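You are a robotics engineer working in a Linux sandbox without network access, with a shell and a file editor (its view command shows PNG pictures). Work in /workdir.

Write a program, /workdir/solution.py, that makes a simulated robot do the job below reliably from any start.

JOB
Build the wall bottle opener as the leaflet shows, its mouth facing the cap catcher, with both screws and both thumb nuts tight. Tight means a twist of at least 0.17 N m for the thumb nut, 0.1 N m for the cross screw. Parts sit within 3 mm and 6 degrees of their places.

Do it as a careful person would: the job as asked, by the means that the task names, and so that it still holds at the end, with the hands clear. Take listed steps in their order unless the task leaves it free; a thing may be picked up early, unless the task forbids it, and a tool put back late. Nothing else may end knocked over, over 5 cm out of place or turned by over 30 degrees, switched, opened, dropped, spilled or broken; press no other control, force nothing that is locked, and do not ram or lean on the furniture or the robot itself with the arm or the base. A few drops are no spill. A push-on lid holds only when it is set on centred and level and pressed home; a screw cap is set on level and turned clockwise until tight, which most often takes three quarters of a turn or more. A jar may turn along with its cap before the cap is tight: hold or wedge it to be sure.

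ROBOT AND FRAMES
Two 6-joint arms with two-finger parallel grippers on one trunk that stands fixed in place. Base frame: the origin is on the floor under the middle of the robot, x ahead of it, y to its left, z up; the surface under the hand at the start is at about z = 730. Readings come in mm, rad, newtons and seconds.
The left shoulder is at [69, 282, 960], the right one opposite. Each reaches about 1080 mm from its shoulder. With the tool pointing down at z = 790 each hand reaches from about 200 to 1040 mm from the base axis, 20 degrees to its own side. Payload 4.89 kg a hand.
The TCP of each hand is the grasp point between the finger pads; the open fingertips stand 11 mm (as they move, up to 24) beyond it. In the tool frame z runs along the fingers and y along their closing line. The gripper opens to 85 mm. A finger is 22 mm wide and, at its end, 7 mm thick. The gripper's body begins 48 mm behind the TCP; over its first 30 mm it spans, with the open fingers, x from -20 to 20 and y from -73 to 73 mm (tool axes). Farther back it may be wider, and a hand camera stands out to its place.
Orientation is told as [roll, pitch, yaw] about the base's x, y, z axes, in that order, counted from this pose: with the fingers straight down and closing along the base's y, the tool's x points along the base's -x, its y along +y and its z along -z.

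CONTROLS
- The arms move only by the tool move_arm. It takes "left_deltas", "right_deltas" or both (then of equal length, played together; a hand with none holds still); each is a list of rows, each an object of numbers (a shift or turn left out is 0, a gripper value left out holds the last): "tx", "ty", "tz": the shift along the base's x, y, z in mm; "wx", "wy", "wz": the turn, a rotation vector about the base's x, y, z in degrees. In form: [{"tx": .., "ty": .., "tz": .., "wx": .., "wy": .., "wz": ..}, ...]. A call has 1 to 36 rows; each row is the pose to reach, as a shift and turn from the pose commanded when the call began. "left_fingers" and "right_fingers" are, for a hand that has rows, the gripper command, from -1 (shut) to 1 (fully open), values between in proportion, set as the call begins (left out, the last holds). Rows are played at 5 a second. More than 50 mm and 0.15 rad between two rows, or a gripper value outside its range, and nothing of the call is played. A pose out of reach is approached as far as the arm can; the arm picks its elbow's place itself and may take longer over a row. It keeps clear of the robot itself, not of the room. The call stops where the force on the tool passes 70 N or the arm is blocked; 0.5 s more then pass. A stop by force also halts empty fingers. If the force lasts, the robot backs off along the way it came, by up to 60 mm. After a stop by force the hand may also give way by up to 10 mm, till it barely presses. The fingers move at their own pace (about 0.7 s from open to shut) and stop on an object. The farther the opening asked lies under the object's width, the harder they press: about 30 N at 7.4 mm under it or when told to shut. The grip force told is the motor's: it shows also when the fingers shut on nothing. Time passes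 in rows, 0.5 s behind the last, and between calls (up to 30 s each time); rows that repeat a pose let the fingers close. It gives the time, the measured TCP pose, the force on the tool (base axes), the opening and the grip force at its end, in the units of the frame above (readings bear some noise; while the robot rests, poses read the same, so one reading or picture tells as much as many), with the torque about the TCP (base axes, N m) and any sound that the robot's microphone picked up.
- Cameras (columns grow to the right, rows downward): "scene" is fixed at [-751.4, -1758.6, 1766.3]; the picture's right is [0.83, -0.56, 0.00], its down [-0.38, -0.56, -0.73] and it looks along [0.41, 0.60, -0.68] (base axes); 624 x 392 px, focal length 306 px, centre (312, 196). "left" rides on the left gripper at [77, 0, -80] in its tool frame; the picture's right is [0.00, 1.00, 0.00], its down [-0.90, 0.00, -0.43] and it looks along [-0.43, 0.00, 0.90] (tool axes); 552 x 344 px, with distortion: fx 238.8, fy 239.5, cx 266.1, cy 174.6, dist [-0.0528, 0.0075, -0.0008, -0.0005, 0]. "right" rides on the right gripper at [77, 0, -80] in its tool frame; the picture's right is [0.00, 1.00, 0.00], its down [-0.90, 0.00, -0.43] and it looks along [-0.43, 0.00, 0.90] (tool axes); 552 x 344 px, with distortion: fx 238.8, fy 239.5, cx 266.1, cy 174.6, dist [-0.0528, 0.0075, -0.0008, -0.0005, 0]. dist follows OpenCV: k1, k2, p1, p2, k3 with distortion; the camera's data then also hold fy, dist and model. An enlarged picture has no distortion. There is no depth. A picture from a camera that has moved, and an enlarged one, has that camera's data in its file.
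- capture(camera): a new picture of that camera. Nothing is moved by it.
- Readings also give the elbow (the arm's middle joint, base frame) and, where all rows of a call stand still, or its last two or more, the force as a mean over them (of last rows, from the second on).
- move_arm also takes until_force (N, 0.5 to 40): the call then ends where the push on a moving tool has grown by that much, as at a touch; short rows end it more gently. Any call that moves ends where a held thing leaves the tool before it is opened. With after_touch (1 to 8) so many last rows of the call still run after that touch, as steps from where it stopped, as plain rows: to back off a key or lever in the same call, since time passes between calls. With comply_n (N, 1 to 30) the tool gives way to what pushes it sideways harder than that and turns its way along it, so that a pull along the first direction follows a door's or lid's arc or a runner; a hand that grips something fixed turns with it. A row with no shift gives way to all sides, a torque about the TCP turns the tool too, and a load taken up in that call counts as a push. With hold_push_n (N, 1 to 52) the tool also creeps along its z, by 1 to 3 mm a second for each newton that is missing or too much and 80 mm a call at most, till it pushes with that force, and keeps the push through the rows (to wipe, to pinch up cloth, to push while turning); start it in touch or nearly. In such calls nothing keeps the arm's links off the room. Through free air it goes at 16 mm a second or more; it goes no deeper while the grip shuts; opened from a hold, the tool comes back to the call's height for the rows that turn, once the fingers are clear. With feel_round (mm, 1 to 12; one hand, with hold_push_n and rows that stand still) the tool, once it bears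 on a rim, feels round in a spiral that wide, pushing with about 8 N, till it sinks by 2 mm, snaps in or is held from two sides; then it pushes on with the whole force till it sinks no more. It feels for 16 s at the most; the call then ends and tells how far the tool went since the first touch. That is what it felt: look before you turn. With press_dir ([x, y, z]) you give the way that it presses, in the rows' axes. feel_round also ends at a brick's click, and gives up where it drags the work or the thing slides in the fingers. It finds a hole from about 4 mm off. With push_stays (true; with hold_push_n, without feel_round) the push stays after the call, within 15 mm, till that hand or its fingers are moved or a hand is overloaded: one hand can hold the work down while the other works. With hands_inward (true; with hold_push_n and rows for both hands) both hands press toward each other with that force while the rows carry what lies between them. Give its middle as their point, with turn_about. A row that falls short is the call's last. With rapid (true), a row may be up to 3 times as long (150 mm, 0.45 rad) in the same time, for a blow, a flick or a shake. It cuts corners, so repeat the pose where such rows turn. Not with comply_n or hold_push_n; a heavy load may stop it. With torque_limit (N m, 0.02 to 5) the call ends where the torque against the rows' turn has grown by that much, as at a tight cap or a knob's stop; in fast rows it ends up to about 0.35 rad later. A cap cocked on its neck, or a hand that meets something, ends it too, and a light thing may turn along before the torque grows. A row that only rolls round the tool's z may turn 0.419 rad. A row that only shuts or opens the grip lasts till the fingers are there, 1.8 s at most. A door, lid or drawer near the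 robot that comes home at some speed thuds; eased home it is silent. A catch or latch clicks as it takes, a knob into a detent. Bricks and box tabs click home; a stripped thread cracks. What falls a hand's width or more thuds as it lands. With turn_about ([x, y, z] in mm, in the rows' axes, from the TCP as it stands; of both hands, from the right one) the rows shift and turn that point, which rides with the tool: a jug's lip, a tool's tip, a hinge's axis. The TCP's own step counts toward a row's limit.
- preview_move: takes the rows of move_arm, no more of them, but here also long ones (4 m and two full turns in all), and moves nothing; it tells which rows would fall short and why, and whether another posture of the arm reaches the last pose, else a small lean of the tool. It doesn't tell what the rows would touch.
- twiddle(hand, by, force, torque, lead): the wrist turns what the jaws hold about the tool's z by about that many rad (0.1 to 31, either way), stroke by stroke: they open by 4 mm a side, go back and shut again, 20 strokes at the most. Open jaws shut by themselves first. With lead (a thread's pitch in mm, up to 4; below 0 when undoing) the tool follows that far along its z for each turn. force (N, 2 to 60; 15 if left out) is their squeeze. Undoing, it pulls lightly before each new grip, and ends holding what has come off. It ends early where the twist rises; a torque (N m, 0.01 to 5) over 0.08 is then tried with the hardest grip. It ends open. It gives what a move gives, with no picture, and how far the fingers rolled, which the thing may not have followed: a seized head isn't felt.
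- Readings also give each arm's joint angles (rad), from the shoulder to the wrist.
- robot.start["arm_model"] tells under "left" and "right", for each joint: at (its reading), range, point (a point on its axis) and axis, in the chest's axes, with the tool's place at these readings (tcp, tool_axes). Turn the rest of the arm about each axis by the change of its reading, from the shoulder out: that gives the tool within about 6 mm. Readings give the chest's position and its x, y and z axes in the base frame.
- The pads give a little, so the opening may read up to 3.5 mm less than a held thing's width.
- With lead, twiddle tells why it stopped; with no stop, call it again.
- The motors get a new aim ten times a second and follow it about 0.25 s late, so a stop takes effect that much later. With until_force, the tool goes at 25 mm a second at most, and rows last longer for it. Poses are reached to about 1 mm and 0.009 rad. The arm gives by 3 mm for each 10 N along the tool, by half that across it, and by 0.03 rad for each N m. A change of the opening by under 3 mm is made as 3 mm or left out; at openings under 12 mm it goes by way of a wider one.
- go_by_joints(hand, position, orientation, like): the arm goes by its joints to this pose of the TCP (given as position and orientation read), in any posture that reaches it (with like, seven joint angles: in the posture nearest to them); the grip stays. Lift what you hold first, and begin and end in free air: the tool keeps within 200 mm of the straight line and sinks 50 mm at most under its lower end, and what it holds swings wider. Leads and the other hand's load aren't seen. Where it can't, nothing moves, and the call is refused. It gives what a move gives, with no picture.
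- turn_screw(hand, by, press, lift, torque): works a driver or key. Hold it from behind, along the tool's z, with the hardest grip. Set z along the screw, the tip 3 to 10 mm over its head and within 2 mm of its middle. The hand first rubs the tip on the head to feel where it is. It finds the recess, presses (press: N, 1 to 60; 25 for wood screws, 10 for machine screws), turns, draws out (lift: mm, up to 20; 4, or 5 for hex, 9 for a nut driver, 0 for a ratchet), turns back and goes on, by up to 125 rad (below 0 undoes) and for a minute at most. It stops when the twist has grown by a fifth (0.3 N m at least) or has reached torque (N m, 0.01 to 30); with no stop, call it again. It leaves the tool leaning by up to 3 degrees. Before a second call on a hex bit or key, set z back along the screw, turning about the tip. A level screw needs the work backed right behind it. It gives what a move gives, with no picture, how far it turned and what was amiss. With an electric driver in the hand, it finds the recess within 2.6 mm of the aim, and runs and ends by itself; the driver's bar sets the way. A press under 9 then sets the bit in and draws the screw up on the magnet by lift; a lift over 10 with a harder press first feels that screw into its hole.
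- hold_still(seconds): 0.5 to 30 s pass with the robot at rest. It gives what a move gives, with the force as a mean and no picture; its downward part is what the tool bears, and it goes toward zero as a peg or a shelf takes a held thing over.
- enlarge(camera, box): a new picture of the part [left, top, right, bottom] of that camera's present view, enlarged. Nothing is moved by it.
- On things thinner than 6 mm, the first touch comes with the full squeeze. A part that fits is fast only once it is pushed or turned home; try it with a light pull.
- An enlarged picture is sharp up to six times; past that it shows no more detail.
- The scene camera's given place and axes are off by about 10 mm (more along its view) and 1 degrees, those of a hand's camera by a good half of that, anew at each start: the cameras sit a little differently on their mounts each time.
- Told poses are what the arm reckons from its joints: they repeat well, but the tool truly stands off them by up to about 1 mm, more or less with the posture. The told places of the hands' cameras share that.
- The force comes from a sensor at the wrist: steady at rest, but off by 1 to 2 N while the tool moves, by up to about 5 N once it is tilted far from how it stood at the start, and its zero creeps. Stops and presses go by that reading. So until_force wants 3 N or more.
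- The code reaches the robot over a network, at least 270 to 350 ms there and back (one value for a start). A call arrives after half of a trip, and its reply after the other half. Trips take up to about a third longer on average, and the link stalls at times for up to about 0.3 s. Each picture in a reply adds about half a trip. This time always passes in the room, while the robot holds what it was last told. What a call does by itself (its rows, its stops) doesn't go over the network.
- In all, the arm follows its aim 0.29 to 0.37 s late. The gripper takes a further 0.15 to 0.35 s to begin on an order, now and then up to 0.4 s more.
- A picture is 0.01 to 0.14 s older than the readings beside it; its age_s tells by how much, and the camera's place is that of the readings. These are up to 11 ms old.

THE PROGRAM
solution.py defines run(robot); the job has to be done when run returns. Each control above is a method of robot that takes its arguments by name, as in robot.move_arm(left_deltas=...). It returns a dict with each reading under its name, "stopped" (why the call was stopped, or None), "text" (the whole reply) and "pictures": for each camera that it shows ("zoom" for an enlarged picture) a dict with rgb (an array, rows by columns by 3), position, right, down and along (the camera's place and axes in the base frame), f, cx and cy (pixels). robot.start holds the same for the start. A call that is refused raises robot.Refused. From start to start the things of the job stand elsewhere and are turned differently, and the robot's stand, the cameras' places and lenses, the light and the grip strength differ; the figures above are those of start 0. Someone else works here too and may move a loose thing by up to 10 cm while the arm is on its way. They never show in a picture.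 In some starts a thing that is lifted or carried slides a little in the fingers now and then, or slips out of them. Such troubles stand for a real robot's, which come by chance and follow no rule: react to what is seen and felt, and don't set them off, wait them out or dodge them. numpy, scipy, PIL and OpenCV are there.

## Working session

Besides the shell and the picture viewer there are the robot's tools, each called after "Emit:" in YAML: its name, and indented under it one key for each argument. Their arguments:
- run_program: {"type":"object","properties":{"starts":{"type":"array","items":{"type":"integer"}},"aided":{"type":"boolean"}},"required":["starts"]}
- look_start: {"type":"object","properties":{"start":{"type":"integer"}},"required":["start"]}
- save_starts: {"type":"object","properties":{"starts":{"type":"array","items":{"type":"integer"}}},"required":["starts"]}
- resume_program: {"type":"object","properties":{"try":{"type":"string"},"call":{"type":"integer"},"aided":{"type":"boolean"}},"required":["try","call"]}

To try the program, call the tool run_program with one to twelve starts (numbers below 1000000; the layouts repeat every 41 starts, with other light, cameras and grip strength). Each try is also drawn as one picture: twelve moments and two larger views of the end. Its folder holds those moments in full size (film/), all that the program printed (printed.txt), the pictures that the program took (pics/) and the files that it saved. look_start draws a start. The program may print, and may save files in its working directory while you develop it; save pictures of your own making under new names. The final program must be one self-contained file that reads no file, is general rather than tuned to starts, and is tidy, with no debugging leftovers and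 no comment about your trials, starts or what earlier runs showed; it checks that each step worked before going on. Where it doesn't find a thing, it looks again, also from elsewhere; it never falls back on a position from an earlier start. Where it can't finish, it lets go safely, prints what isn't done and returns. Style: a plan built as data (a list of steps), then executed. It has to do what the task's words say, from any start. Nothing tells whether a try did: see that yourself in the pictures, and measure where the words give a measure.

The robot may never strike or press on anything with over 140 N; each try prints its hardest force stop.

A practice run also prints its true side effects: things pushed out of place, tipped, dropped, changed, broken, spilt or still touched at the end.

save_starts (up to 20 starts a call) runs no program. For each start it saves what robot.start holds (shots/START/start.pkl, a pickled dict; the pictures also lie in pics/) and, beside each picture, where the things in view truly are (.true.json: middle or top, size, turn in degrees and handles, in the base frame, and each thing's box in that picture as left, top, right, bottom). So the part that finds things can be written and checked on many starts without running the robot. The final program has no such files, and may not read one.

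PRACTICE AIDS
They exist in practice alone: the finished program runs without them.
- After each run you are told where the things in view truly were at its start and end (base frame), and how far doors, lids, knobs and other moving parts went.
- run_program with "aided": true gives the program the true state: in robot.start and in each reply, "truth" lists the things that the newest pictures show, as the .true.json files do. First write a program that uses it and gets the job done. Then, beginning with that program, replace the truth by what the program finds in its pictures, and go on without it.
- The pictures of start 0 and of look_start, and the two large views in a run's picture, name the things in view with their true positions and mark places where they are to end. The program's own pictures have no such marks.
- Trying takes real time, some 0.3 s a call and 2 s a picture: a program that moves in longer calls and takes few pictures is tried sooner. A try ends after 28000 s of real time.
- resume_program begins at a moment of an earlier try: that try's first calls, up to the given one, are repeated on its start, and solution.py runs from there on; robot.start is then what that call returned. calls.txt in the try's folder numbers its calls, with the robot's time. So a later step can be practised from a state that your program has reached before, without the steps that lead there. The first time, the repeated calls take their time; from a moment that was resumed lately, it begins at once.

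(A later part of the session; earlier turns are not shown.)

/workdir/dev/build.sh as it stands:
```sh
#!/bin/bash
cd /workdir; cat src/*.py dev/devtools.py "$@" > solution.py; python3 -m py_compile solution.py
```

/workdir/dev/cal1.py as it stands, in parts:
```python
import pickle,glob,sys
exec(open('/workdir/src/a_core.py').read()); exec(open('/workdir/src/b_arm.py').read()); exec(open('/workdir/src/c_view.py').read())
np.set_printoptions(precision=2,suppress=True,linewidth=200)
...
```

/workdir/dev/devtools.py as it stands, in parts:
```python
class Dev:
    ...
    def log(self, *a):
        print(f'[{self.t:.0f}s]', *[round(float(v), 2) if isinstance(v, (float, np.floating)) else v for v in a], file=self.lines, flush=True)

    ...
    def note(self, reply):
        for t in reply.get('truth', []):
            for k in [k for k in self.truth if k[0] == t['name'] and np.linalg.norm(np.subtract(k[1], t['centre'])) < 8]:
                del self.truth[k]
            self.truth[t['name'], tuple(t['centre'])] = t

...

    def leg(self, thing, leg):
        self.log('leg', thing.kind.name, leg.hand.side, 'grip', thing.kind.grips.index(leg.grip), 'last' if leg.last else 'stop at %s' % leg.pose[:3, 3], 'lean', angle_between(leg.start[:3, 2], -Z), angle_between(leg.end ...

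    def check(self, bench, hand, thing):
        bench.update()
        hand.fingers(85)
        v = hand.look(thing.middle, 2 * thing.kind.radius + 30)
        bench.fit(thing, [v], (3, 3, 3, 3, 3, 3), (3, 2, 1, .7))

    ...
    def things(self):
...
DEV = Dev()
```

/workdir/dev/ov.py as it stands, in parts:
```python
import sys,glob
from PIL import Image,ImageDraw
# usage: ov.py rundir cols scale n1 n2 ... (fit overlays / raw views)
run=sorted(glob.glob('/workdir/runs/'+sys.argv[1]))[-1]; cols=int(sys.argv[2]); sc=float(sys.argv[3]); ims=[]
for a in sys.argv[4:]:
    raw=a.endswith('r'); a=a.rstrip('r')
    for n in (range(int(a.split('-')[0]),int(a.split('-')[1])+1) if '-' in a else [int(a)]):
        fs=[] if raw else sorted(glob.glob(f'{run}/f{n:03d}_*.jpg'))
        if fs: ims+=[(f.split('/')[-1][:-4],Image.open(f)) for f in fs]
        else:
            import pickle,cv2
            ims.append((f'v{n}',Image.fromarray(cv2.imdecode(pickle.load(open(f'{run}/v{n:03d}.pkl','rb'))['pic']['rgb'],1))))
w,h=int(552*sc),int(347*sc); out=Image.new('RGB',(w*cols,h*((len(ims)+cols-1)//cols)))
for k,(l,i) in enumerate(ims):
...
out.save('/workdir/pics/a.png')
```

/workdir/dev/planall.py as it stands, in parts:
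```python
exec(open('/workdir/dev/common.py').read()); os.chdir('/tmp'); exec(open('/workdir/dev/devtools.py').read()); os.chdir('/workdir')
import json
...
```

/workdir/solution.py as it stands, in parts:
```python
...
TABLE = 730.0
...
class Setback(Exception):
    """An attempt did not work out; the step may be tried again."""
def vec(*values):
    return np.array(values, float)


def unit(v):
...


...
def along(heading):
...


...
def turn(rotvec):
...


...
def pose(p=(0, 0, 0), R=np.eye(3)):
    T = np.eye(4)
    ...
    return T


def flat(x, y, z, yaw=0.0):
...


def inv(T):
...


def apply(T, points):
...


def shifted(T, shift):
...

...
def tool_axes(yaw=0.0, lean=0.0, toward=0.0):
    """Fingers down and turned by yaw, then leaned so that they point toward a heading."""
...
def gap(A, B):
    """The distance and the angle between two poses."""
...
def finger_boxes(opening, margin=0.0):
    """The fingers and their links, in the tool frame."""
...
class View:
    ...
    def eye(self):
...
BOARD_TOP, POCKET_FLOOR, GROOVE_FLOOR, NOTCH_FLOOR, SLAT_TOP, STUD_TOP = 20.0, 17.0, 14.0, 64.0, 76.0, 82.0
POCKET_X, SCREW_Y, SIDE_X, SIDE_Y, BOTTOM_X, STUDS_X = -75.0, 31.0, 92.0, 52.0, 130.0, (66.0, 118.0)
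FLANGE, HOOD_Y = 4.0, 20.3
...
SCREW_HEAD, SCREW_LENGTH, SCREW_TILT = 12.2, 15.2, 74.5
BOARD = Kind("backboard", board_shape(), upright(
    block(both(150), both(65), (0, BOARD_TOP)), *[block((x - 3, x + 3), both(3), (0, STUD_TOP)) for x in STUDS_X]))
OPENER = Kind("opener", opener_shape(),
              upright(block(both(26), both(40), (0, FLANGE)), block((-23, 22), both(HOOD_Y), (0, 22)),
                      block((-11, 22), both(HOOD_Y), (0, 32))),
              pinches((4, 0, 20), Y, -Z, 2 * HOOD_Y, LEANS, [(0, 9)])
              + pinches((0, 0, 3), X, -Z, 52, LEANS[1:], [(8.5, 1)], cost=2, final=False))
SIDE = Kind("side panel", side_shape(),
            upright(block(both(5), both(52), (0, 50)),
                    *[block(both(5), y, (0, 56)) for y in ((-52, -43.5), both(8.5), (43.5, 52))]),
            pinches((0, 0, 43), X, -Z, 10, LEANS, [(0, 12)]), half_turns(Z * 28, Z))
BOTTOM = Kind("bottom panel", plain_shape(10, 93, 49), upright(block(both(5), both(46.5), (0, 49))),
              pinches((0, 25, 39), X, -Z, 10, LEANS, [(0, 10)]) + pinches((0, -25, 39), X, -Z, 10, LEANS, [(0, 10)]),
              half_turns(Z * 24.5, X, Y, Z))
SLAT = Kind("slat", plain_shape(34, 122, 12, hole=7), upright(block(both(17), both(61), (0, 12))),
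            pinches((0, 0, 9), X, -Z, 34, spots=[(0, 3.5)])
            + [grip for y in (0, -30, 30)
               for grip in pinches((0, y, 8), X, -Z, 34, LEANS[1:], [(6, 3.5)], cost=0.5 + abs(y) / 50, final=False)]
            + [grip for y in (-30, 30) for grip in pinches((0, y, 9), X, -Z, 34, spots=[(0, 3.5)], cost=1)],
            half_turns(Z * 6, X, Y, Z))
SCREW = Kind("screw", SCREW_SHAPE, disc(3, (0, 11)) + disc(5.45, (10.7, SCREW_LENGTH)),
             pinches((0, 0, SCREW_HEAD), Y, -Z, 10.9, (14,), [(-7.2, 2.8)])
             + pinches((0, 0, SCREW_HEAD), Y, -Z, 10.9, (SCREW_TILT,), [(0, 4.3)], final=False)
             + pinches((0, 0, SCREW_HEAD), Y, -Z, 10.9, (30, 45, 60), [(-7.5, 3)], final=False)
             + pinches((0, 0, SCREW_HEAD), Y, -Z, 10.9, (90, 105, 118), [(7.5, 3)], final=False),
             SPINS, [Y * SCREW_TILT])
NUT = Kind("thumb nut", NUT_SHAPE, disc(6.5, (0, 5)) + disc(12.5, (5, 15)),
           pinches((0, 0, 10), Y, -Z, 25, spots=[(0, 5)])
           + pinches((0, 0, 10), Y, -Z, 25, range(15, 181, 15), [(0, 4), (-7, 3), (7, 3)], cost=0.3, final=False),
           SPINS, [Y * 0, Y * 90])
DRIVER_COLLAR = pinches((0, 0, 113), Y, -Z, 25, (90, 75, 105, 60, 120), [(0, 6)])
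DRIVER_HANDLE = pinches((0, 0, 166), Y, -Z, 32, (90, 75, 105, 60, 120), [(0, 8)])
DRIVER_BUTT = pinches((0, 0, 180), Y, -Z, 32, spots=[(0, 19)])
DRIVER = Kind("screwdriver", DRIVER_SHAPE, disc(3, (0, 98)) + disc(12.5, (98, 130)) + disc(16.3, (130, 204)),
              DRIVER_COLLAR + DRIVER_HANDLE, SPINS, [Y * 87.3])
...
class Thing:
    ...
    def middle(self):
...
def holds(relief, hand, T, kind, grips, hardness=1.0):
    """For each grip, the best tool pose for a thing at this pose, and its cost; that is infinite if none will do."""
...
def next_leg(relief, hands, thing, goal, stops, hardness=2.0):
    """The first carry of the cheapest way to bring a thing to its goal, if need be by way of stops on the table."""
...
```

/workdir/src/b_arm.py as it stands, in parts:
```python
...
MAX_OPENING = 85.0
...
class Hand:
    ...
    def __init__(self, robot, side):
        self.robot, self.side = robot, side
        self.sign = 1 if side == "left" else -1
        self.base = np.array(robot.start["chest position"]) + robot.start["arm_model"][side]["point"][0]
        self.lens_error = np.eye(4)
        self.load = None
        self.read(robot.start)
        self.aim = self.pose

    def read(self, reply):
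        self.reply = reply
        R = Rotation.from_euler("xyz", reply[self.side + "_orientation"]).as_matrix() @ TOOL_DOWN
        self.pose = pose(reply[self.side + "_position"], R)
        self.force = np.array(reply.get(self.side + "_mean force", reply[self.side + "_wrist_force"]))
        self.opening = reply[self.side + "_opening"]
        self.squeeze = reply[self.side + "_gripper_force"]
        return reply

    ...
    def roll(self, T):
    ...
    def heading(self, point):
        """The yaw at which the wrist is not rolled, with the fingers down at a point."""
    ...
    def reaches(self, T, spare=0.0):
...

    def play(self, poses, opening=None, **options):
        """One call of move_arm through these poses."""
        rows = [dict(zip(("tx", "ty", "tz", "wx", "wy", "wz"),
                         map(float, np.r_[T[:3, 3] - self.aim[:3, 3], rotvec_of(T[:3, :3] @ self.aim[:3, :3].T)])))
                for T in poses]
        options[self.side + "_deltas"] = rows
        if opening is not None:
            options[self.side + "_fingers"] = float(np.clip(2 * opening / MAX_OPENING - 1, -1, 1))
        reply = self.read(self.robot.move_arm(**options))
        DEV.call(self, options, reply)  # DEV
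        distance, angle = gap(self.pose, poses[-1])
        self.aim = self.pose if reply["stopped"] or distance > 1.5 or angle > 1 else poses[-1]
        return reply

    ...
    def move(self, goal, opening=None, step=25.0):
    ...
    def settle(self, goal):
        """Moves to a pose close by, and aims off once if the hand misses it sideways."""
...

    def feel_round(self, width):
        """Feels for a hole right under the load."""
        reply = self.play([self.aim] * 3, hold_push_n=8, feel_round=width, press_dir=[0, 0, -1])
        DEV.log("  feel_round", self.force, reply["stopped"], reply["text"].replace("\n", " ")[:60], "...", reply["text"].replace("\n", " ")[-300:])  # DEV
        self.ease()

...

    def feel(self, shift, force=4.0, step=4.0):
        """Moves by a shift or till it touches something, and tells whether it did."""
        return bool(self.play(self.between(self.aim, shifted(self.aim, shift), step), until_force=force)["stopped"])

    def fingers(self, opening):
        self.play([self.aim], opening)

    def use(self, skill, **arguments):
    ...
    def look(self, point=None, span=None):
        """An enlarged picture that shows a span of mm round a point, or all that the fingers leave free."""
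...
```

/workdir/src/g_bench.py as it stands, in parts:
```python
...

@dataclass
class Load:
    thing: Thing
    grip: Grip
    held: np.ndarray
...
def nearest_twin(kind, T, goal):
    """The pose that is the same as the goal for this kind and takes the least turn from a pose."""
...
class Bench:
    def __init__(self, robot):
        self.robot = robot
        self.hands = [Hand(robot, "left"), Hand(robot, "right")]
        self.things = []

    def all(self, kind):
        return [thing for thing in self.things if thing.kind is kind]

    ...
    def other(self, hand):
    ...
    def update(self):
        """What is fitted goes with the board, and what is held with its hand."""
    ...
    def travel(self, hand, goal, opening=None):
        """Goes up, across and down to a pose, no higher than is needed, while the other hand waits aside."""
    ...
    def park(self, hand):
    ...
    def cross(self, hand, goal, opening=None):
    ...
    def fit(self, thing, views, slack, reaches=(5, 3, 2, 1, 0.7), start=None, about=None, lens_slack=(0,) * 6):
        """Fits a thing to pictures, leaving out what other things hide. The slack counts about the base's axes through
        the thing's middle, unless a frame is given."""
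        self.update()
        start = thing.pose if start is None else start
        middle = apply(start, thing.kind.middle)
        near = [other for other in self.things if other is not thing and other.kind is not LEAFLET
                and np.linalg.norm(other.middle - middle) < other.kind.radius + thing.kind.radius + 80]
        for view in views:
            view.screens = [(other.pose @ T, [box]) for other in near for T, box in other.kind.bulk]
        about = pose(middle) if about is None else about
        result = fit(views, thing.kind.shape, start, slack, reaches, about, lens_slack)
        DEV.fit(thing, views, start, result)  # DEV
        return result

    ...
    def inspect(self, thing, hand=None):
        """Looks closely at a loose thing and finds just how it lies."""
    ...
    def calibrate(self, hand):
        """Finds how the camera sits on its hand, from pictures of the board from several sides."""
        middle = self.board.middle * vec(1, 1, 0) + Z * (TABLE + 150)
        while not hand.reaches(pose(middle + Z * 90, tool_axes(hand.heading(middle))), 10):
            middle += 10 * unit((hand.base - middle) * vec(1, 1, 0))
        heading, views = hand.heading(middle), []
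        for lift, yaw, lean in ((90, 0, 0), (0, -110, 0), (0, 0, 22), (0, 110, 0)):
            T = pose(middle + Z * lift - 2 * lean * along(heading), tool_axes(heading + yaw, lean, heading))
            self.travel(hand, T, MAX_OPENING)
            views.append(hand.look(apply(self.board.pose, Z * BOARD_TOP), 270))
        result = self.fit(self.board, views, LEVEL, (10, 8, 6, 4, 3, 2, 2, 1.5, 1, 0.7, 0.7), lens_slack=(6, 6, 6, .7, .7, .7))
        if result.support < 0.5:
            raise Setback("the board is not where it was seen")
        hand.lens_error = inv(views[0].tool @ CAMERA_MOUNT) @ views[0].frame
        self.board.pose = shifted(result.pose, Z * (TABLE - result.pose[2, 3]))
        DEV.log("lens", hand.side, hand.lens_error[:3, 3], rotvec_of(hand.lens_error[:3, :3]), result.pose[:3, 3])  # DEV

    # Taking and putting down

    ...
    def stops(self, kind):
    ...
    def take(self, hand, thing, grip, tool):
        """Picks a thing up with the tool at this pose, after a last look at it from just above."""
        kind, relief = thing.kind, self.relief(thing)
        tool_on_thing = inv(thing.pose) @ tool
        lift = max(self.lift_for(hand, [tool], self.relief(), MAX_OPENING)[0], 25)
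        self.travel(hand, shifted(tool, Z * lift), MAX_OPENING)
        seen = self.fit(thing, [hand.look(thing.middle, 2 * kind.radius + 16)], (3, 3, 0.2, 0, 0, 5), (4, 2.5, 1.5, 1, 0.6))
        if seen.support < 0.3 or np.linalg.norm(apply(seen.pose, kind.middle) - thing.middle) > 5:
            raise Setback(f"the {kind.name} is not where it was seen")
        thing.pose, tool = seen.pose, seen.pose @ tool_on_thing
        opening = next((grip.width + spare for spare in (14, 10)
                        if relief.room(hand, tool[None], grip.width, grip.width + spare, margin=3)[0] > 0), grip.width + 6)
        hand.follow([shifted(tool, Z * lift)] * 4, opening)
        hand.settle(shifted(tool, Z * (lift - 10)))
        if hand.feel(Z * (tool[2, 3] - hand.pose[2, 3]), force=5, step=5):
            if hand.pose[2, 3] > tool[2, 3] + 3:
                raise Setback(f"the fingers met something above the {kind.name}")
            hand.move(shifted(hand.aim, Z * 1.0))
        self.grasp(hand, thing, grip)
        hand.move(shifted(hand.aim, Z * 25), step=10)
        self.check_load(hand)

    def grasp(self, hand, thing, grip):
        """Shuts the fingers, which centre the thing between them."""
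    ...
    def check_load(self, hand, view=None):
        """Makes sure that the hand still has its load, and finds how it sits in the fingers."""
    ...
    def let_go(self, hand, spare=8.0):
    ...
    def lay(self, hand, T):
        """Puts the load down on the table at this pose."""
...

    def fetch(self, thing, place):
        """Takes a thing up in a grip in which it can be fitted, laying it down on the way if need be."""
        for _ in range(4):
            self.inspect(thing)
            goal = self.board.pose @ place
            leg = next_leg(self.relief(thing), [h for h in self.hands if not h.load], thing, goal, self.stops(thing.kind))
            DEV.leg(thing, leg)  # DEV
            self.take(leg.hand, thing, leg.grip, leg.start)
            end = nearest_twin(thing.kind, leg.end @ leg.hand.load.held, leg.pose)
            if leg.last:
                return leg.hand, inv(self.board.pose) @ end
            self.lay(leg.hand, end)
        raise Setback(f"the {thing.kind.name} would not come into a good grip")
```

```bash
cd /workdir && cut -c1-220 runs/015_start0/log.txt | grep -v "^  *call\|fit " | head -120; ls pics
```

```text
[2s]     drift [-0.88 -0.51  0.06] 0.13 aim [-0.58 -0.71 -0.34]
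[8s]     drift [ 0.92 -0.14 -0.15] 0.18 aim [ 0.52 -0.24 -0.05]
[13s]     drift [ 0.45 -0.24  0.3 ] 0.09 aim [ 0.25 -0.24 -0.  ]
[18s]     drift [0.73 0.08 0.38] 0.17 aim [ 0.52 -0.31  0.48]
[22s]     drift [ 0.97  0.31 -0.35] 0.09 aim [1.17 0.21 0.15]
[22s] lens right [-3.11  4.43 -2.33] [ 0.16 -0.2  -0.52] [744.66  71.29 729.65]
[32s]     drift [-1.21 -0.59 -0.28] 0.18 aim [-1.36 -0.58 -0.78]
[37s]     drift [-1.01 -0.34 -0.07] 0.08 aim [-1.37 -0.43 -0.27]
[42s]     drift [-1.05 -0.68  0.01] 0.14 aim [-0.72 -0.19  0.01]
[46s]     drift [-0.82  0.02 -0.08] 0.15 aim [-0.88  0.03 -0.48]
[46s] lens left [-1.14  3.72 -1.76] [ 0.39 -0.38  0.14] [742.77  69.72 730.13]
[56s]     drift [-1.1  -0.86  0.19] 0.07 aim [-0.74 -0.67 -0.43]
[61s]     drift [-0.84 -0.55  0.07] 0.19 aim [-0.94 -0.21 -0.16]
[61s] leg opener right grip 1 last lean 0.0 0.0
[69s]     drift [ 1.41 -0.8  -0.28] 0.21 aim [ 0.3  -0.41 -0.08]
[78s] grasp opener right opening 42.0 of 40.6 force [-0.17 -0.19  0.52]
[80s]     drift [ 0.55 -0.13  0.31] 0.1 aim [ 0.3  -0.75  0.06]
[86s]     drift [0.85 0.06 0.64] 0.13 aim [ 1.17 -0.4   0.36]
[86s]     drift [-0.09 -0.   -0.  ] 0.01 aim [ 1.08 -0.4   0.36]
[90s] insert opener miss [-0.47 -0.23  7.06] at [-0.37 -0.13  3.26] force [-0.8 -0.3 -1.2]
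[108s]   feel_round [-0.98 -0.35  5.28] None time: 108.0 left_position: [450.1, 470.1, 1000.2] left_orien ... , 0.651, 1.833, 1.567, -1.047] right_elbow: [395.0, -213.9, 1121.0] right joints allow a turn about the tool's
[109s]   felt to [-1.77 -3.33 -1.54] force [1.6 2.4 0.6]
[111s]   pressed to [ 3.65 -1.89 -1.58] [1.2 1.  0.1]
[117s]     drift [0.73 0.12 0.52] 0.14 aim [ 0.13 -0.98  0.72]
[126s]     drift [-0.7  -0.47 -0.17] 0.17 aim [-0.59 -0.7  -0.33]
[131s]     drift [-0.87 -0.55 -0.22] 0.19 aim [-0.54 -0.44 -0.08]
[131s] leg screw left grip 3 stop at [514.82 165.18 732.39] lean 0.0 0.0
[136s]     drift [-1.12 -0.42 -0.32] 0.04 aim [-0.46 -0.75  0.48]
[144s] grasp screw left opening 10.8 of 10.9 force [-0.01 -0.97  0.38]
[146s]     drift [-1.09 -0.4   0.23] 0.04 aim [-0.63 -0.52  0.29]
[160s]     drift [-0.96 -0.83  0.22] 0.02 aim [-1.42 -0.71  0.05]
[165s]     drift [-0.79 -0.48 -0.2 ] 0.14 aim [-1.1   0.24  0.03]
[165s] leg screw left grip 1 last lean 60.5 14.0
[169s]     drift [-1.04 -0.36  0.04] 0.17 aim [-1.62  0.28  0.53]
[177s] grasp screw left opening 10.8 of 10.9 force [-2.14 -4.27  2.67]
[178s]     drift [-0.97 -0.43 -0.15] 0.06 aim [-0.91 -0.08 -0.01]
[184s]     drift [-0.85 -0.53 -0.18] 0.14 aim [-0.8  -0.39  0.16]
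[184s]     drift [-0.01 -0.   -0.01] 0.01 aim [-0.81 -0.4   0.15]
[190s] insert screw miss [ 0.4  -0.07  8.64] at [0.5  0.03 0.14] force [ 1.1 -0.2 -0.1]
[195s]     drift [-1.1  -0.76 -0.03] 0.16 aim [-1.1  -0.56  0.07]
[202s]     drift [-1.21 -0.4   0.14] 0.04 aim [-1.86 -0.9  -0.02]
[206s]     drift [-0.96 -0.69 -0.26] 0.13 aim [-1.8  -0.85 -0.13]
[206s] leg screw left grip 3 stop at [514.82 165.18 732.39] lean 0.0 0.0
[212s]     drift [-0.8  -0.62  0.22] 0.13 aim [-1.58 -0.56 -0.08]
[220s] grasp screw left opening 10.8 of 10.9 force [-0.15  0.12 -0.01]
[222s]     drift [-0.96 -0.65 -0.1 ] 0.09 aim [-0.92 -0.29 -0.12]
[237s]     drift [-1.24 -0.23  0.1 ] 0.11 aim [-1.14 -0.53 -0.32]
[241s]     drift [-0.49 -0.63 -0.11] 0.13 aim [-0.34 -0.61 -0.13]
[241s] leg screw left grip 1 last lean 60.5 14.0
[246s]     drift [-0.93 -0.14 -0.46] 0.16 aim [-0.73 -0.62 -0.78]
[254s] grasp screw left opening 10.4 of 10.9 force [-2.52 -3.89  2.27]
[256s]     drift [-0.89 -0.49 -0.06] 0.11 aim [-0.69 -0.04 -0.51]
[263s]     drift [-1.04 -0.19 -0.04] 0.09 aim [-1.04 -0.37  0.23]
[263s]     drift [-0.    0.    0.11] 0.0 aim [-1.05 -0.37  0.34]
[268s] insert screw miss [ 0.24 -0.5   8.46] at [-0.06 -0.2   0.16] force [-0.6 -1.4  1.8]
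[273s]     drift [-0.96 -0.1   0.04] 0.09 aim [-1.06 -0.2  -0.16]
[285s]     drift [ 0.61 -0.32  1.07] 0.29 aim [1.34 0.01 1.28]
[290s]     drift [ 0.64 -0.13  0.49] 0.09 aim [ 0.96 -0.03  1.01]
[290s] leg side panel right grip 0 last lean 0.0 0.0
[293s]     drift [ 0.84 -0.39  0.14] 0.11 aim [ 0.92 -0.26  1.12]
[302s] grasp side panel right opening 10.1 of 10 force [0.13 0.18 0.29]
[304s]     drift [ 0.88 -0.1   0.38] 0.13 aim [ 1.12 -0.29  1.01]
[308s]     drift [ 0.66 -0.01  0.47] 0.1 aim [1.04 0.39 0.87]
[308s]     drift [0.01 0.   0.  ] 0.01 aim [1.05 0.39 0.88]
[312s] insert side panel miss [ 0.52  0.05 10.76] at [0.72 0.15 5.06] force [-0.4 -0.2  1. ]
[330s]   feel_round [-0.15  0.14  7.47] None time: 330.2 left_position: [449.5, 470.2, 1000.2] left_orien ... 3, 2.119, 1.607, -1.21] right_elbow: [341.0, -298.0, 1255.1] right joints allow a turn about the tool's z of: 
[334s]   felt to [-1.18 -3.65  1.76] force [-0.2  0.2  0.7]
[352s]   feel_round [-1.1   0.14  7.6 ] None time: 351.6 left_position: [449.6, 470.1, 1000.2] left_orien ... 4, 2.128, 1.611, -1.216] right_elbow: [340.9, -300.0, 1256.0] right joints allow a turn about the tool's z of:
[353s]   felt to [-0.48 -7.55  1.36] force [0.5 1.1 2.3]
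[355s]   pressed to [-0.55 -9.55  1.31] [0.3 0.7 1.5]
[360s]     drift [1.1  0.1  0.48] 0.12 aim [ 0.5  -0.9   0.08]
[369s]     drift [ 0.55 -0.26  0.23] 0.11 aim [ 0.82 -1.06 -0.06]
[374s]     drift [ 0.92 -0.53  0.22] 0.11 aim [ 0.76 -0.99 -0.27]
[374s] leg side panel right grip 0 last lean 0.0 0.0
[377s]     drift [ 0.71 -0.18  0.41] 0.1 aim [ 0.69 -0.66 -0.  ]
[385s] grasp side panel right opening 10.1 of 10 force [-0.23 -0.01  0.36]
[386s]     drift [0.92 0.09 0.42] 0.12 aim [ 0.55 -0.34 -0.31]
[392s]     drift [ 0.88 -0.09  0.69] 0.09 aim [ 0.73 -0.41 -0.16]
[392s]     drift [ 0.  -0.   0.2] 0.0 aim [ 0.73 -0.41  0.04]
[397s] insert side panel miss [-0.08 -0.6   9.82] at [ 0.12 -0.5   5.02] force [-0.7  0.3  1.6]
[414s]   feel_round [-0.88  0.75  7.29] None time: 414.4 left_position: [449.5, 470.1, 1000.2] left_orien ... 2, 1.934, 1.588, -1.269] right_elbow: [399.8, -293.8, 1182.0] right joints allow a turn about the tool's z of:
[417s]   felt to [-0.28  1.7  -2.18] force [0.4 2.5 1.2]
[419s]   pressed to [-0.55  0.06 -2.23] [-0.4  0.5  1.2]
[424s]     drift [ 0.67 -0.    0.52] 0.11 aim [ 0.27 -1.    0.32]
[433s]     drift [ 0.63 -0.07  0.35] 0.04 aim [ 0.5  -1.   -0.01]
[438s]     drift [ 0.9  -0.53  0.33] 0.22 aim [ 0.41 -1.19  0.37]
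[438s] leg bottom panel right grip 1 last lean 0.0 0.0
[441s]     drift [ 0.62 -0.32 -0.01] 0.2 aim [ 0.31 -1.12  0.08]
[450s] grasp bottom panel right opening 10.1 of 10 force [-0.27 -0.09  0.21]
[451s]     drift [ 0.88 -0.01  0.35] 0.11 aim [0.84 0.69 0.09]
[456s]     drift [ 0.43 -0.    0.47] 0.1 aim [0.25 0.71 0.3 ]
[456s]     drift [0.01 0.01 0.11] 0.01 aim [0.26 0.72 0.41]
[462s] insert bottom panel miss [-0.42  0.48 59.92] at [-0.32  0.48 -0.08] force [ 0.  -0.2  1.1]
[464s]   pressed to [-0.33  0.06 -0.2 ] [-0.1  0.   1.3]
[470s]     drift [ 0.7  -0.25  0.39] 0.17 aim [ 0.7  -0.35 -0.01]
[475s]     drift [ 0.69 -0.48  0.78] 0.16 aim [ 0.23 -0.24  0.25]
[480s]     drift [0.81 0.04 0.29] 0.16 aim [0.2  0.13 0.16]
[480s] leg slat right grip 0 last lean 0.0 0.0
[484s]     drift [ 1.45 -0.16  0.89] 0.14 aim [ 0.86 -0.19  0.09]
[493s] grasp slat right opening 34.0 of 34 force [0.   0.32 0.19]
[495s]     drift [ 0.84 -0.08  0.9 ] 0.15 aim [ 0.71 -0.25 -0.02]
[499s]     drift [ 0.88 -0.24  0.16] 0.05 aim [ 0.78 -0.09  0.08]
[499s]     drift [0.01 0.01 0.11] 0.01 aim [ 0.79 -0.08  0.19]
[505s] insert slat miss [-0.2   0.47 21.74] at [0.5  0.27 2.64] force [ 0.  -0.2  0. ]
[522s]   feel_round [-0.86 -0.05  7.42] None time: 522.5 left_position: [449.5, 470.1, 1000.2] left_orien ... 086, 1.993, 1.566, 0.34] right_elbow: [368.1, -292.1, 1223.0] right joints allow a turn about the tool's z of:
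[526s]   felt to [ 5.4  -4.53 -0.76] force [0.7 0.7 0.5]
[528s]   pressed to [ 4.39  6.24 -0.75] [0.  0.3 1.1]
[534s]     drift [ 0.67 -0.21  0.53] 0.17 aim [-0.03 -1.01 -0.07]
[539s]     drift [ 0.48 -0.1   0.47] 0.07 aim [-0.31 -0.7  -0.36]
[544s]     drift [ 0.25 -0.81 -0.03] 0.15 aim [-0.52 -0.8  -0.56]
[544s] leg slat right grip 0 last lean 0.0 0.0
[547s]     drift [0.89 0.   0.33] 0.11 aim [-0.04 -0.22 -0.57]
[558s] grasp slat right opening 34.0 of 34 force [-0.23 -0.07  0.23]
[559s]     drift [ 0.59 -0.29  0.43] 0.07 aim [-0.46 -0.71 -0.27]
[564s]     drift [ 0.8  -0.29  0.23] 0.1 aim [-0.03 -0.85 -0.52]
[564s]     drift [-0.  -0.1  0.1] 0.0 aim [-0.03 -0.95 -0.43]
[570s] insert slat miss [-0.5  -0.61 21.35] at [-0.2  -0.21 16.15] force [-0.1 -0.1  1. ]
[587s]   feel_round [-0.31 -0.19  7.41] None time: 587.3 left_position: [449.4, 470.2, 1000.3] left_orien ... 0, 1.208, 2.025, 1.58, 0.339] right_elbow: [351.1, -315.1, 1252.0] right joints allow a turn about the tool's 
[591s]   felt to [-4.5  -0.51 16.15] force [ 0.  -0.2  0.5]
[609s]   feel_round [-0.5  -0.17  7.37] None time: 608.8 left_position: [449.5, 470.2, 1000.3] left_orien ... 8, 2.026, 1.58, 0.356] right_elbow: [349.0, -314.8, 1254.0] right joints allow a turn about the tool's z of: [
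a.png
b.png
m0.png
m12.png
m18.png
m24.png
m30.png
m36.png
m6.png
```

```bash
cd /workdir && python3 dev/ov.py '015_start0' 3 0.75 1r 2r 13r 14r 16r 25r 27r 43r 44r 63r 64r 65r
```

```text
(no output)
```

View /workdir/pics/a.png

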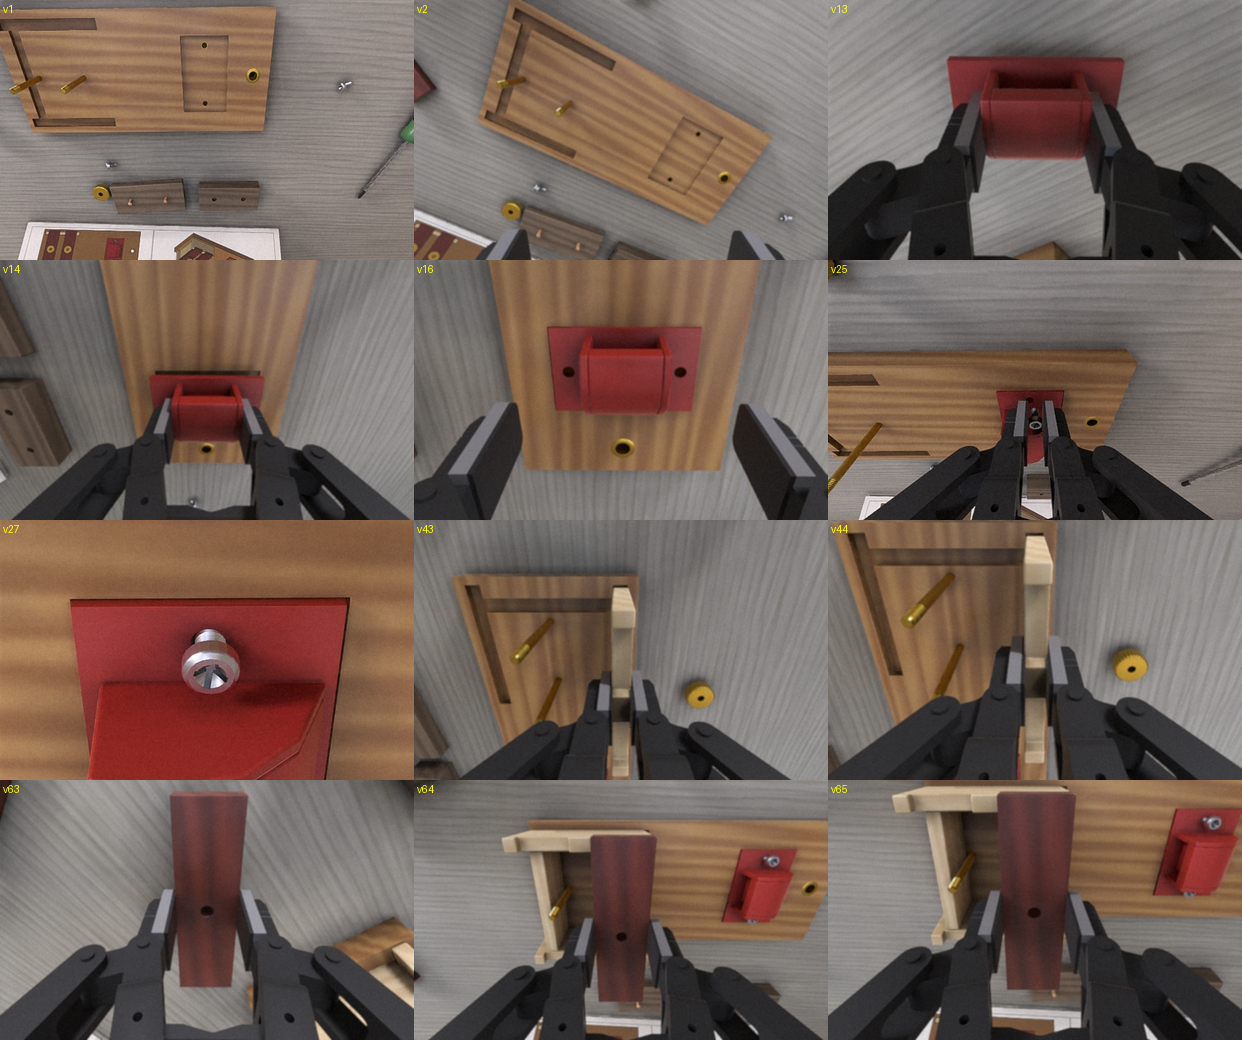

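```bash
cd /workdir && grep -n "" runs/015_start0/calls.txt | awk 'NR>=44 && NR<=60' | cut -c1-420; echo ...; wc -l runs/015_start0/calls.txt; grep -n "feel_round" runs/015_start0/calls.txt | cut -c1-60
```

```text
44:44 113.0 s move_arm
45:45 114.6 s move_arm
46:46 116.6 s move_arm
47:47 116.9 s enlarge
48:48 121.9 s move_arm
49:49 123.2 s move_arm
50:50 126.5 s move_arm
51:51 126.9 s enlarge
52:52 130.8 s move_arm
53:53 131.2 s enlarge
54:54 136.1 s move_arm
55:55 136.4 s enlarge
56:56 138.6 s move_arm
57:57 139.9 s move_arm
58:58 142.6 s move_arm
59:59 144.2 s move_arm
60:60 145.8 s move_arm
...
263 runs/015_start0/calls.txt
```

```bash
cd /workdir && python3 - <<'EOF'
import pickle
s=pickle.load(open('shots/0/start.pkl','rb'))
print(s.keys())
print(s['arm_model']['left']['range'])
print(s['text'][-1500:])
EOF
cat runs/015_start0/printed.txt | head -30; ls runs/015_start0 | grep -v "^[fv][0-9]"
```

```text
dict_keys(['stopped', 'text', 'time', 'left_position', 'left_orientation', 'left_wrist_force', 'left_wrist_torque', 'left_opening', 'left_gripper_force', 'left_joint angles', 'left_elbow', 'right_position', 'right_orientation', 'right_wrist_force', 'right_wrist_torque', 'right_opening', 'right_gripper_force', 'right_joint angles', 'right_elbow', 'chest position', 'chest axes', 'pictures', 'arm_model'])
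[[-2.96706, 2.96706], [-1.65806, 1.95477], [0.0, 0.0], [0.03491, 2.86234], [-1.15192, 4.76475], [-2.96706, 2.96706], [-3.05433, 3.05433]]
time: 0.0
left_position: [652.9, 323.5, 987.9]
left_orientation: [0.0, 0.0, 0.0]
left_wrist_force: [0.0, 0.0, 0.0]
left_wrist_torque: [0.0, 0.0, 0.0]
left_opening: 85.1
left_gripper_force: 0.1
left_joint angles: [-0.065, 0.283, 0.0, 1.648, 1.93, 1.571, -0.065]
left_elbow: [178.9, 420.9, 1368.0]
right_position: [685.8, -242.8, 1034.5]
right_orientation: [0.002, -0.002, 0.0]
right_wrist_force: [0.0, 0.0, 0.0]
right_wrist_torque: [0.0, 0.0, 0.0]
right_opening: 85.1
right_gripper_force: 0.1
right_joint angles: [0.068, 0.367, 0.0, 1.41, 1.778, 1.569, 0.068]
right_elbow: [211.2, -403.0, 1356.9]
chest position: [0.1, -0.1, 960.1]
chest axes: [[1.0, 0.0, 0.0], [0.0, 1.0, 0.0], [0.0, 0.0, 1.0]]
calls.txt
film
film.png
log.txt
pics
printed.txt
solution.py
```

```bash
cd /workdir && python3 - <<'EOF'
import re
p='src/b_arm.py'; s=open(p).read()
s=s.replace('''        self.lens_error = np.eye(4)
        self.load = None
''','''        self.lens_error, self.offset = np.eye(4), np.zeros(3)
        self.load = None
''')
s=s.replace('''pose(reply[self.side + "_position"], R)''','''pose(reply[self.side + "_position"] - self.offset, R)''')
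s=s.replace('''    def play(self, poses, opening=None, **options):
        """One call of move_arm through these poses."""''','''    def play(self, poses, opening=None, pressing=False, **options):
        """One call of move_arm through these poses. A hand that falls short of them aims from where it is, unless it is
        meant to be pressing on something."""''')
s=s.replace('''        self.aim = self.pose if reply["stopped"] or distance > 1.5 or angle > 1 else poses[-1]
''','''        self.aim = self.pose if reply["stopped"] or not pressing and (distance > 1.5 or angle > 1) else poses[-1]
''')
a=s.index('    def feel_round'); b=s.index('    def feel(self')
s=s[:a]+'''    def wiggle(self, width, twist):
        """Presses down lightly and circles outward, so that the load drops into a hole close by."""
        start, k = self.pose, np.arange(26)
        shifts = [width * min(0.3 + i / 25, 1) * along(55 * i) - Z * min(0.5 + i / 10, 1.4) for i in k]
        path = [pose(start[:3, 3] + shift, turn(Z * twist * np.sin(0.65 * i)) @ start[:3, :3]) for i, shift in zip(k, shifts)]
        self.play(path + [shifted(start, -Z * 1.4)], pressing=True)

'''+s[b:]
s=s.replace('''        self.play([self.aim], opening)
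''','''        self.play([self.aim], opening, pressing=True)
''')
open(p,'w').write(s)

p='src/g_bench.py'; s=open(p).read()
s=s.replace('''        self.board.pose = shifted(result.pose, Z * (TABLE - result.pose[2, 3]))
''','''        offset = result.pose[:3, 3] - self.board.pose[:3, 3] if self.calibrated else Z * (result.pose[2, 3] - TABLE)
        hand.offset, hand.pose, hand.aim = hand.offset + offset, shifted(hand.pose, -offset), shifted(hand.aim, -offset)
        self.board.pose, self.calibrated = shifted(result.pose, -offset), True
''')
s=s.replace("result.pose[:3, 3])  # DEV\n\n    # Taking","hand.offset)  # DEV\n\n    # Taking")
s=s.replace('''        self.things = []

''','''        self.things = []
        self.calibrated = False

''',1)
a=s.index('    def fetch')
s=s[:a]+'''    def fetch(self, thing, goal):
        """Takes a thing up in a grip in which it can be put at a goal, laying it down on the way if need be."""
        for _ in range(4):
            self.inspect(thing)
            leg = next_leg(self.relief(thing), self.hands, thing, goal, self.stops(thing.kind))
            DEV.leg(thing, leg)  # DEV
            self.take(leg.hand, thing, leg.grip, leg.start)
            load = leg.hand.load
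            load.held = load.held @ inv(nearest_twin(thing.kind, leg.end @ load.held, leg.pose)) @ leg.pose
            if leg.last:
                return leg.hand
            self.lay(leg.hand, leg.pose)
        raise Setback(f"the {thing.kind.name} would not come into a good grip")

    def hand_over(self, giver, choices):
        """Passes a load to the other hand in mid air, with the hands leaning toward each other. The choices are
        pairs of a grip and the taker's tool pose in the load's frame; the one that was used is returned."""
        taker, load = self.other(giver), giver.load
        thing, options = load.thing, []
        for grip, on_thing in choices:
            facing = load.held @ on_thing
            down, across = unit(Z + facing[:3, 2]), unit(facing[:3, 2] - Z)
            R = np.column_stack([giver.sign * Y, -Z, -giver.sign * X]) @ np.array([across, down, np.cross(across, down)])
            giving = pose(MEETING, R)
            taking = giving @ facing
            if giver.reaches(giving) and taker.reaches(taking) and abs(facing[2, 2]) < 0.3:
                options.append((max(abs(giver.roll(giving)), abs(taker.roll(taking))), giving, grip, on_thing))
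        if not options:
            raise Setback(f"the hands cannot pass the {thing.kind.name}")
        _, giving, grip, on_thing = min(options, key=lambda option: option[0])
        self.travel(giver, giving)
        self.check_load(giver)
        back = pose(-Z * 85)
        self.cross(taker, thing.pose @ on_thing @ back, MAX_OPENING)
        taker.move(thing.pose @ on_thing @ pose(-Z * 20), step=15)
        view = taker.look(thing.middle, 1.5 * thing.kind.radius)
        view.screens = [(giver.pose, finger_boxes(giver.opening, 3))]
        seen = self.fit(thing, [view], (1.5, 1.5, 1, 0.7, 0.7, 0), (4, 3, 2, 1, 0.7), about=thing.pose @ pose(thing.kind.middle))
        taking = (seen.pose if seen.support > 0.3 else thing.pose) @ on_thing
        taker.move(taking, grip.width + 20, step=6)
        thing.pose = taking @ inv(on_thing)
        self.grasp(taker, thing, grip)
        giver.load = None
        giver.fingers(MAX_OPENING)
        giver.move(giver.aim @ back, step=20)
        self.park(giver)
        self.check_load(taker)
        return taker
'''
s=s.replace('''the load's frame; the one that was used is returned."""''','''the load's frame."""''')
s=s.replace('''            view.screens = [(other.pose @ T, [box]) for other in near for T, box in other.kind.bulk]
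''','''            view.screens = [(other.pose @ T, [box]) for other in near for T, box in other.kind.bulk]
            view.screens += [(hand.pose, finger_boxes(hand.opening, 3)) for hand in self.hands
                             if hand.load and hand.load.thing is thing and gap(hand.pose, view.tool)[0] > 5]
''')
s=s.replace('''        view.screens = [(giver.pose, finger_boxes(giver.opening, 3))]
''','')
s=s.replace('''

@dataclass
class Load:''','''
MEETING = vec(600, 0, 980)


@dataclass
class Load:''',1)
open(p,'w').write(s)
EOF
cat > src/h_jobs.py <<'EOF'


# ---------------------------------------------------------------------------------------------------------------------
# The jobs
# ---------------------------------------------------------------------------------------------------------------------


@dataclass
class Recess:
    """An opening that a part's foot has to enter: the height of its rim over the part's place, the foot's half sizes, the
    tilts that put one corner ahead along x and y, and the height at which the part counts as in."""
    rim: float
    half: tuple
    tilts: tuple
    inside: float = 0.0


def sight(bench, hand, place, T):
    """Brings the load to a pose over its place, and there finds the board and the load afresh."""
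    board = bench.board
    bench.travel(hand, board.pose @ place @ T @ inv(hand.load.held))
    seen = bench.fit(board, [hand.look(apply(board.pose, place[:3, 3]), 200)], (5, 5, 0.3, 0, 0, 3))
    if seen.support < 0.4:
        raise Setback("the board is not where it was seen")
    board.pose = seen.pose
    bench.check_load(hand)


def height_over(bench, hand, place):
    return (inv(bench.board.pose @ place) @ hand.pose @ hand.load.held)[2, 3]


def corner_first(bench, hand, place, recess):
    """Lowers one corner of the load into a recess, pushes it sideways into the recess's corner and levels the load."""
    kind, margin, depth = hand.load.thing.kind, 1.8, 1.6

    def tilted(signs, share, outward, height):
        corner = vec(*(signs * recess.half), 0)
        R = turn(share * vec(-signs[1] * recess.tilts[1], signs[0] * recess.tilts[0], 0))
        return pose(corner + vec(*(outward * signs * np.sign(recess.tilts)), height), R) @ pose(-corner)

    def tools(*poses):
        return [bench.board.pose @ place @ T @ inv(hand.load.held) for T in poses]

    def ease_of(signs):
        ends = np.array(tools(tilted(signs, 1, 0, recess.rim + 30), tilted(signs, 1, 0, recess.rim - depth)))
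        room = bench.relief().room(hand, ends, hand.opening, hand.opening).min()
        return 100 * (hand.reaches(ends).all() and room > 1) + 10 * hand.reaches(ends, 20).all() - ends[0, 2, 2] + min(room, 10) / 10

    corners = sorted((vec(x, y) for x in (-1, 1) for y in (-1, 1)), key=ease_of, reverse=True)
    for signs in corners[:3]:
        sight(bench, hand, place, tilted(signs, 1, -margin, recess.rim + 9))
        dipped = recess.rim - depth
        path = [tilted(signs, 1, -margin, dipped + h) for h in (7, 4, 2, 0.5, 0, 0)]
        path += [tilted(signs, 1, margin * s, dipped) for s in (-0.5, 0, 0.5, 1, 1)]
        path += [tilted(signs, 1 - s, margin, dipped - s * min(recess.rim / 3, 3)) for s in np.linspace(0.125, 1, 8)]
        path += [tilted(signs, 0, margin * s, recess.inside + s * (dipped - recess.inside) - 2) for s in (0.5, 0, 0)]
        hand.play(tools(*path), pressing=True, until_force=25)
        height = height_over(bench, hand, place) - recess.inside
        DEV.log("corner_first", kind.name, signs, "height", height, "force", hand.force, hand.reply["stopped"])  # DEV
        if height < 1.5:
            return
        hand.move(shifted(hand.pose, Z * (recess.rim + 9 - height - recess.inside)), step=6)
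    raise Setback(f"the {kind.name} would not go in")


def lower(bench, hand, place, rim, inside, force=4.0, twist=0.0):
    """Lowers the load from over the rim of its hole, and wiggles it till it is down to the inside height."""
    for width in (1.2, 1.8, 1.2, 2.4, 1.5, None):
        hand.feel(-Z * (height_over(bench, hand, place) - inside + 3.5), force, step=3)
        height = height_over(bench, hand, place)
        DEV.log("lower", hand.load.thing.kind.name, "at", (inv(bench.board.pose @ place) @ hand.pose @ hand.load.held)[:3, 3], "force", hand.force)  # DEV
        if height < inside + 1.8:
            return
        if width:
            hand.wiggle(width, twist)
    hand.move(shifted(hand.pose, Z * (rim + 9 - height)), step=6)
    raise Setback(f"the {hand.load.thing.kind.name} would not go in")


def aim_at(bench, hand, place, rim):
    sight(bench, hand, place, pose(Z * (rim + 10)))
    hand.settle(bench.board.pose @ place @ pose(Z * (rim + 4)) @ inv(hand.load.held))


def next_loose(bench, kind):
    return min((t for t in bench.all(kind) if t.place is None), key=lambda t: t.middle[0])


def leave(bench, hand, place):
    thing = hand.load.thing
    bench.let_go(hand, 7)
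    thing.place = place
    DEV.check(bench, hand, thing)  # DEV


def seat_part(bench, kind, place, recesses):
    hand = bench.fetch(next_loose(bench, kind), bench.board.pose @ place)
    for recess in recesses:
        corner_first(bench, hand, place, recess)
        DEV.repeat(lambda: corner_first(bench, hand, place, recess), hand, recess.rim - recess.inside + 8)  # DEV
    leave(bench, hand, place)


def lay_slat(bench, place):
    hand = bench.fetch(next_loose(bench, SLAT), bench.board.pose @ place)
    def go():
        aim_at(bench, hand, place, STUD_TOP - NOTCH_FLOOR)
        lower(bench, hand, place, STUD_TOP - NOTCH_FLOOR, 0, twist=1.0)
    go()
    DEV.repeat(go, hand, 28)  # DEV
    leave(bench, hand, place)


def set_screw(bench, place):
    hand = bench.fetch(next_loose(bench, SCREW), bench.board.pose @ place)
    aim_at(bench, hand, place, FLANGE + 0.5)
    lower(bench, hand, place, FLANGE + 0.5, 0)
    leave(bench, hand, place)


def fit_nut(bench, place):
    thing = next_loose(bench, NUT)
    hand = bench.fetch(thing, bench.board.pose @ place)
    aim_at(bench, hand, place, STUD_TOP - SLAT_TOP)
    hand.feel(-Z * 9, 3.5, step=2)
    DEV.log("nut at", (inv(bench.board.pose @ place) @ hand.pose @ hand.load.held)[:3, 3], "force", hand.force)  # DEV
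    for _ in range(4):
        reply = hand.use("twiddle", by=25, lead=1.0, torque=0.25)
        DEV.log("twiddle", height_over(bench, hand, place), hand.opening, DEV.said(reply))  # DEV
        if reply["stopped"]:
            break
    hand.load = None
    hand.move(shifted(hand.aim, Z * 35), step=12)
    thing.place = place
    DEV.check(bench, hand, thing)  # DEV


def driving_pose(hand, head):
    """The tool's pose with the driver's tip on a screw's head."""
    return pose(head + Z * DRIVER_BUTT[0].tool[2, 3], tool_axes(hand.heading(head)))


def drive_screws(bench):
    driver, screws = bench.all(DRIVER)[0], [t for t in bench.all(SCREW) if t.place is not None]
    heads = [apply(screw.pose, Z * (SCREW_LENGTH + 20)) for screw in screws]
    bench.inspect(driver)
    home, relief = driver.pose, bench.relief(driver)
    routes = []
    for first, worker in itertools.product(bench.hands, repeat=2):
        spare = sum(all(worker.reaches(driving_pose(worker, head), s) for head in heads) for s in (0, 10, 25))
        grips = DRIVER_HANDLE if first is worker else DRIVER_COLLAR
        costs, poses = holds(relief, first, home, DRIVER, grips)
        if spare and np.isfinite(costs.min()):
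            routes.append((costs.min() + 2 * (first is worker) - spare, first, worker, grips[costs.argmin()], poses[costs.argmin()]))
    if not routes:
        raise Setback("no hand can bring the screwdriver to the screws")
    _, hand, worker, grip, tool = min(routes, key=lambda route: route[0])
    DEV.log("driver", hand.side, worker.side)  # DEV
    bench.take(hand, driver, grip, tool)
    home, way_back = bench.taken_from, []
    for grips in [DRIVER_COLLAR[:2]] * (hand is worker) + [DRIVER_BUTT]:
        way_back.append((hand.load.grip, inv(hand.load.held)))
        hand = bench.hand_over(hand, [(grip, twin @ grip.tool) for grip in grips for twin in DRIVER.twins])
    for screw in screws:
        bench.update()
        bench.travel(hand, driving_pose(hand, apply(screw.pose, Z * (SCREW_LENGTH + 20))))
        for _ in range(3):
            seen = bench.fit(bench.board, [hand.look(screw.middle, 200)], (5, 5, 0.3, 0, 0, 3))
            bench.board.pose = seen.pose
            bench.check_load(hand)
            seen = bench.fit(screw, [hand.look(screw.middle, 40)], (1, 1, 4, 4, 4, 0), (3, 2, 1, 0.7))
            head = apply(seen.pose, Z * SCREW_LENGTH)
            R = tool_axes(hand.heading(head))
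            hand.settle(pose(head + Z * 6 - R @ hand.load.held[:3, 3], R))
            reply = hand.use("turn_screw", by=80, press=10, lift=4, torque=0.18)
            DEV.log("turn_screw", height_over(bench, hand, screw.place), DEV.said(reply))  # DEV
            hand.move(shifted(hand.aim, Z * 18), step=6)
            if reply["stopped"]:
                break
        screw.place = flat(*screw.place[:2, 3], POCKET_FLOOR + FLANGE - 10.7)
        bench.update()
        seen = bench.fit(screw, [hand.look(screw.middle, 40)], (1, 1, 4, 4, 4, 0), (3, 2, 1, 0.7))  # DEV
    for choice in reversed(way_back):
        hand = bench.hand_over(hand, [choice])
    bench.lay(hand, home)
EOF
python3 - <<'EOF'
p='/workdir/src/g_bench.py'; s=open(p).read()
s=s.replace('''        thing.pose, tool = seen.pose, seen.pose @ tool_on_thing
''','''        thing.pose = self.taken_from = seen.pose
        tool = seen.pose @ tool_on_thing
''')
open(p,'w').write(s)
p='/workdir/dev/devtools.py'; s=open(p).read()
s=s.replace('''    def leg(self''','''    repeats = 0

    def repeat(self, action, hand, lift):
        rng = np.random.default_rng(self.n)
        for _ in range(self.repeats):
            hand.move(shifted(hand.aim, Z * lift), step=6)
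            action()

    def said(self, reply):
        self.t = reply['time']
        skip = ('time', 'left_', 'right_', 'chest', 'truth', 'left joints', 'right joints', '- ')
        return repr(reply['stopped']) + ' | ' + ' '.join(l for l in reply['text'].split('\\n') if not l.startswith(skip))[:500]

    def leg(self''')
open(p,'w').write(s)
EOF
cat > dev/exp3.py <<'EOF'


def run(robot):
    b = Bench(robot)
    DEV.note(robot.start)
    DEV.repeats = 2
    L, R = b.hands
    L.move(pose((760, 250, 1060), tool_axes(0, 12)), step=45); L.look()
    b.things = DEV.things()
    b.park(L)
    R.move(pose((760, -200, 1060), tool_axes(0, 12)), step=45); R.look()
    b.things = DEV.things()
    for h in (R, L):
        b.calibrate(h)
    board = b.board
    b.things = [board] + [t for t in DEV.things() if t.kind is not BOARD]
    try:
        seat_part(b, OPENER, flat(POCKET_X, 0, POCKET_FLOOR), [Recess(3, (26, 40), (3, 2.5))])
        for y in (-SIDE_Y, SIDE_Y):
            seat_part(b, SIDE, flat(SIDE_X, y, GROOVE_FLOOR, 90), [Recess(6, (5, 52), (13, 2.5))])
        seat_part(b, BOTTOM, flat(BOTTOM_X, 0, GROOVE_FLOOR), [Recess(50, (5, 46.5), (0, 3), 40), Recess(6, (5, 46.5), (13, 0))])
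        for x in STUDS_X:
            lay_slat(b, flat(x, 0, NOTCH_FLOOR))
        for x in STUDS_X:
            fit_nut(b, flat(x, 0, SLAT_TOP))
    except Setback as e:
        DEV.log('SETBACK', e)
EOF
dev/build.sh dev/exp3.py; grep -n "def sight" -A3 solution.py | head
```

```text
1143:def sight(bench, hand, place, T):
1144-    """Brings the load to a pose over its place, and there finds the board and the load afresh."""
1145-    board = bench.board
1146-    bench.travel(hand, board.pose @ place @ T @ inv(hand.load.held))
```

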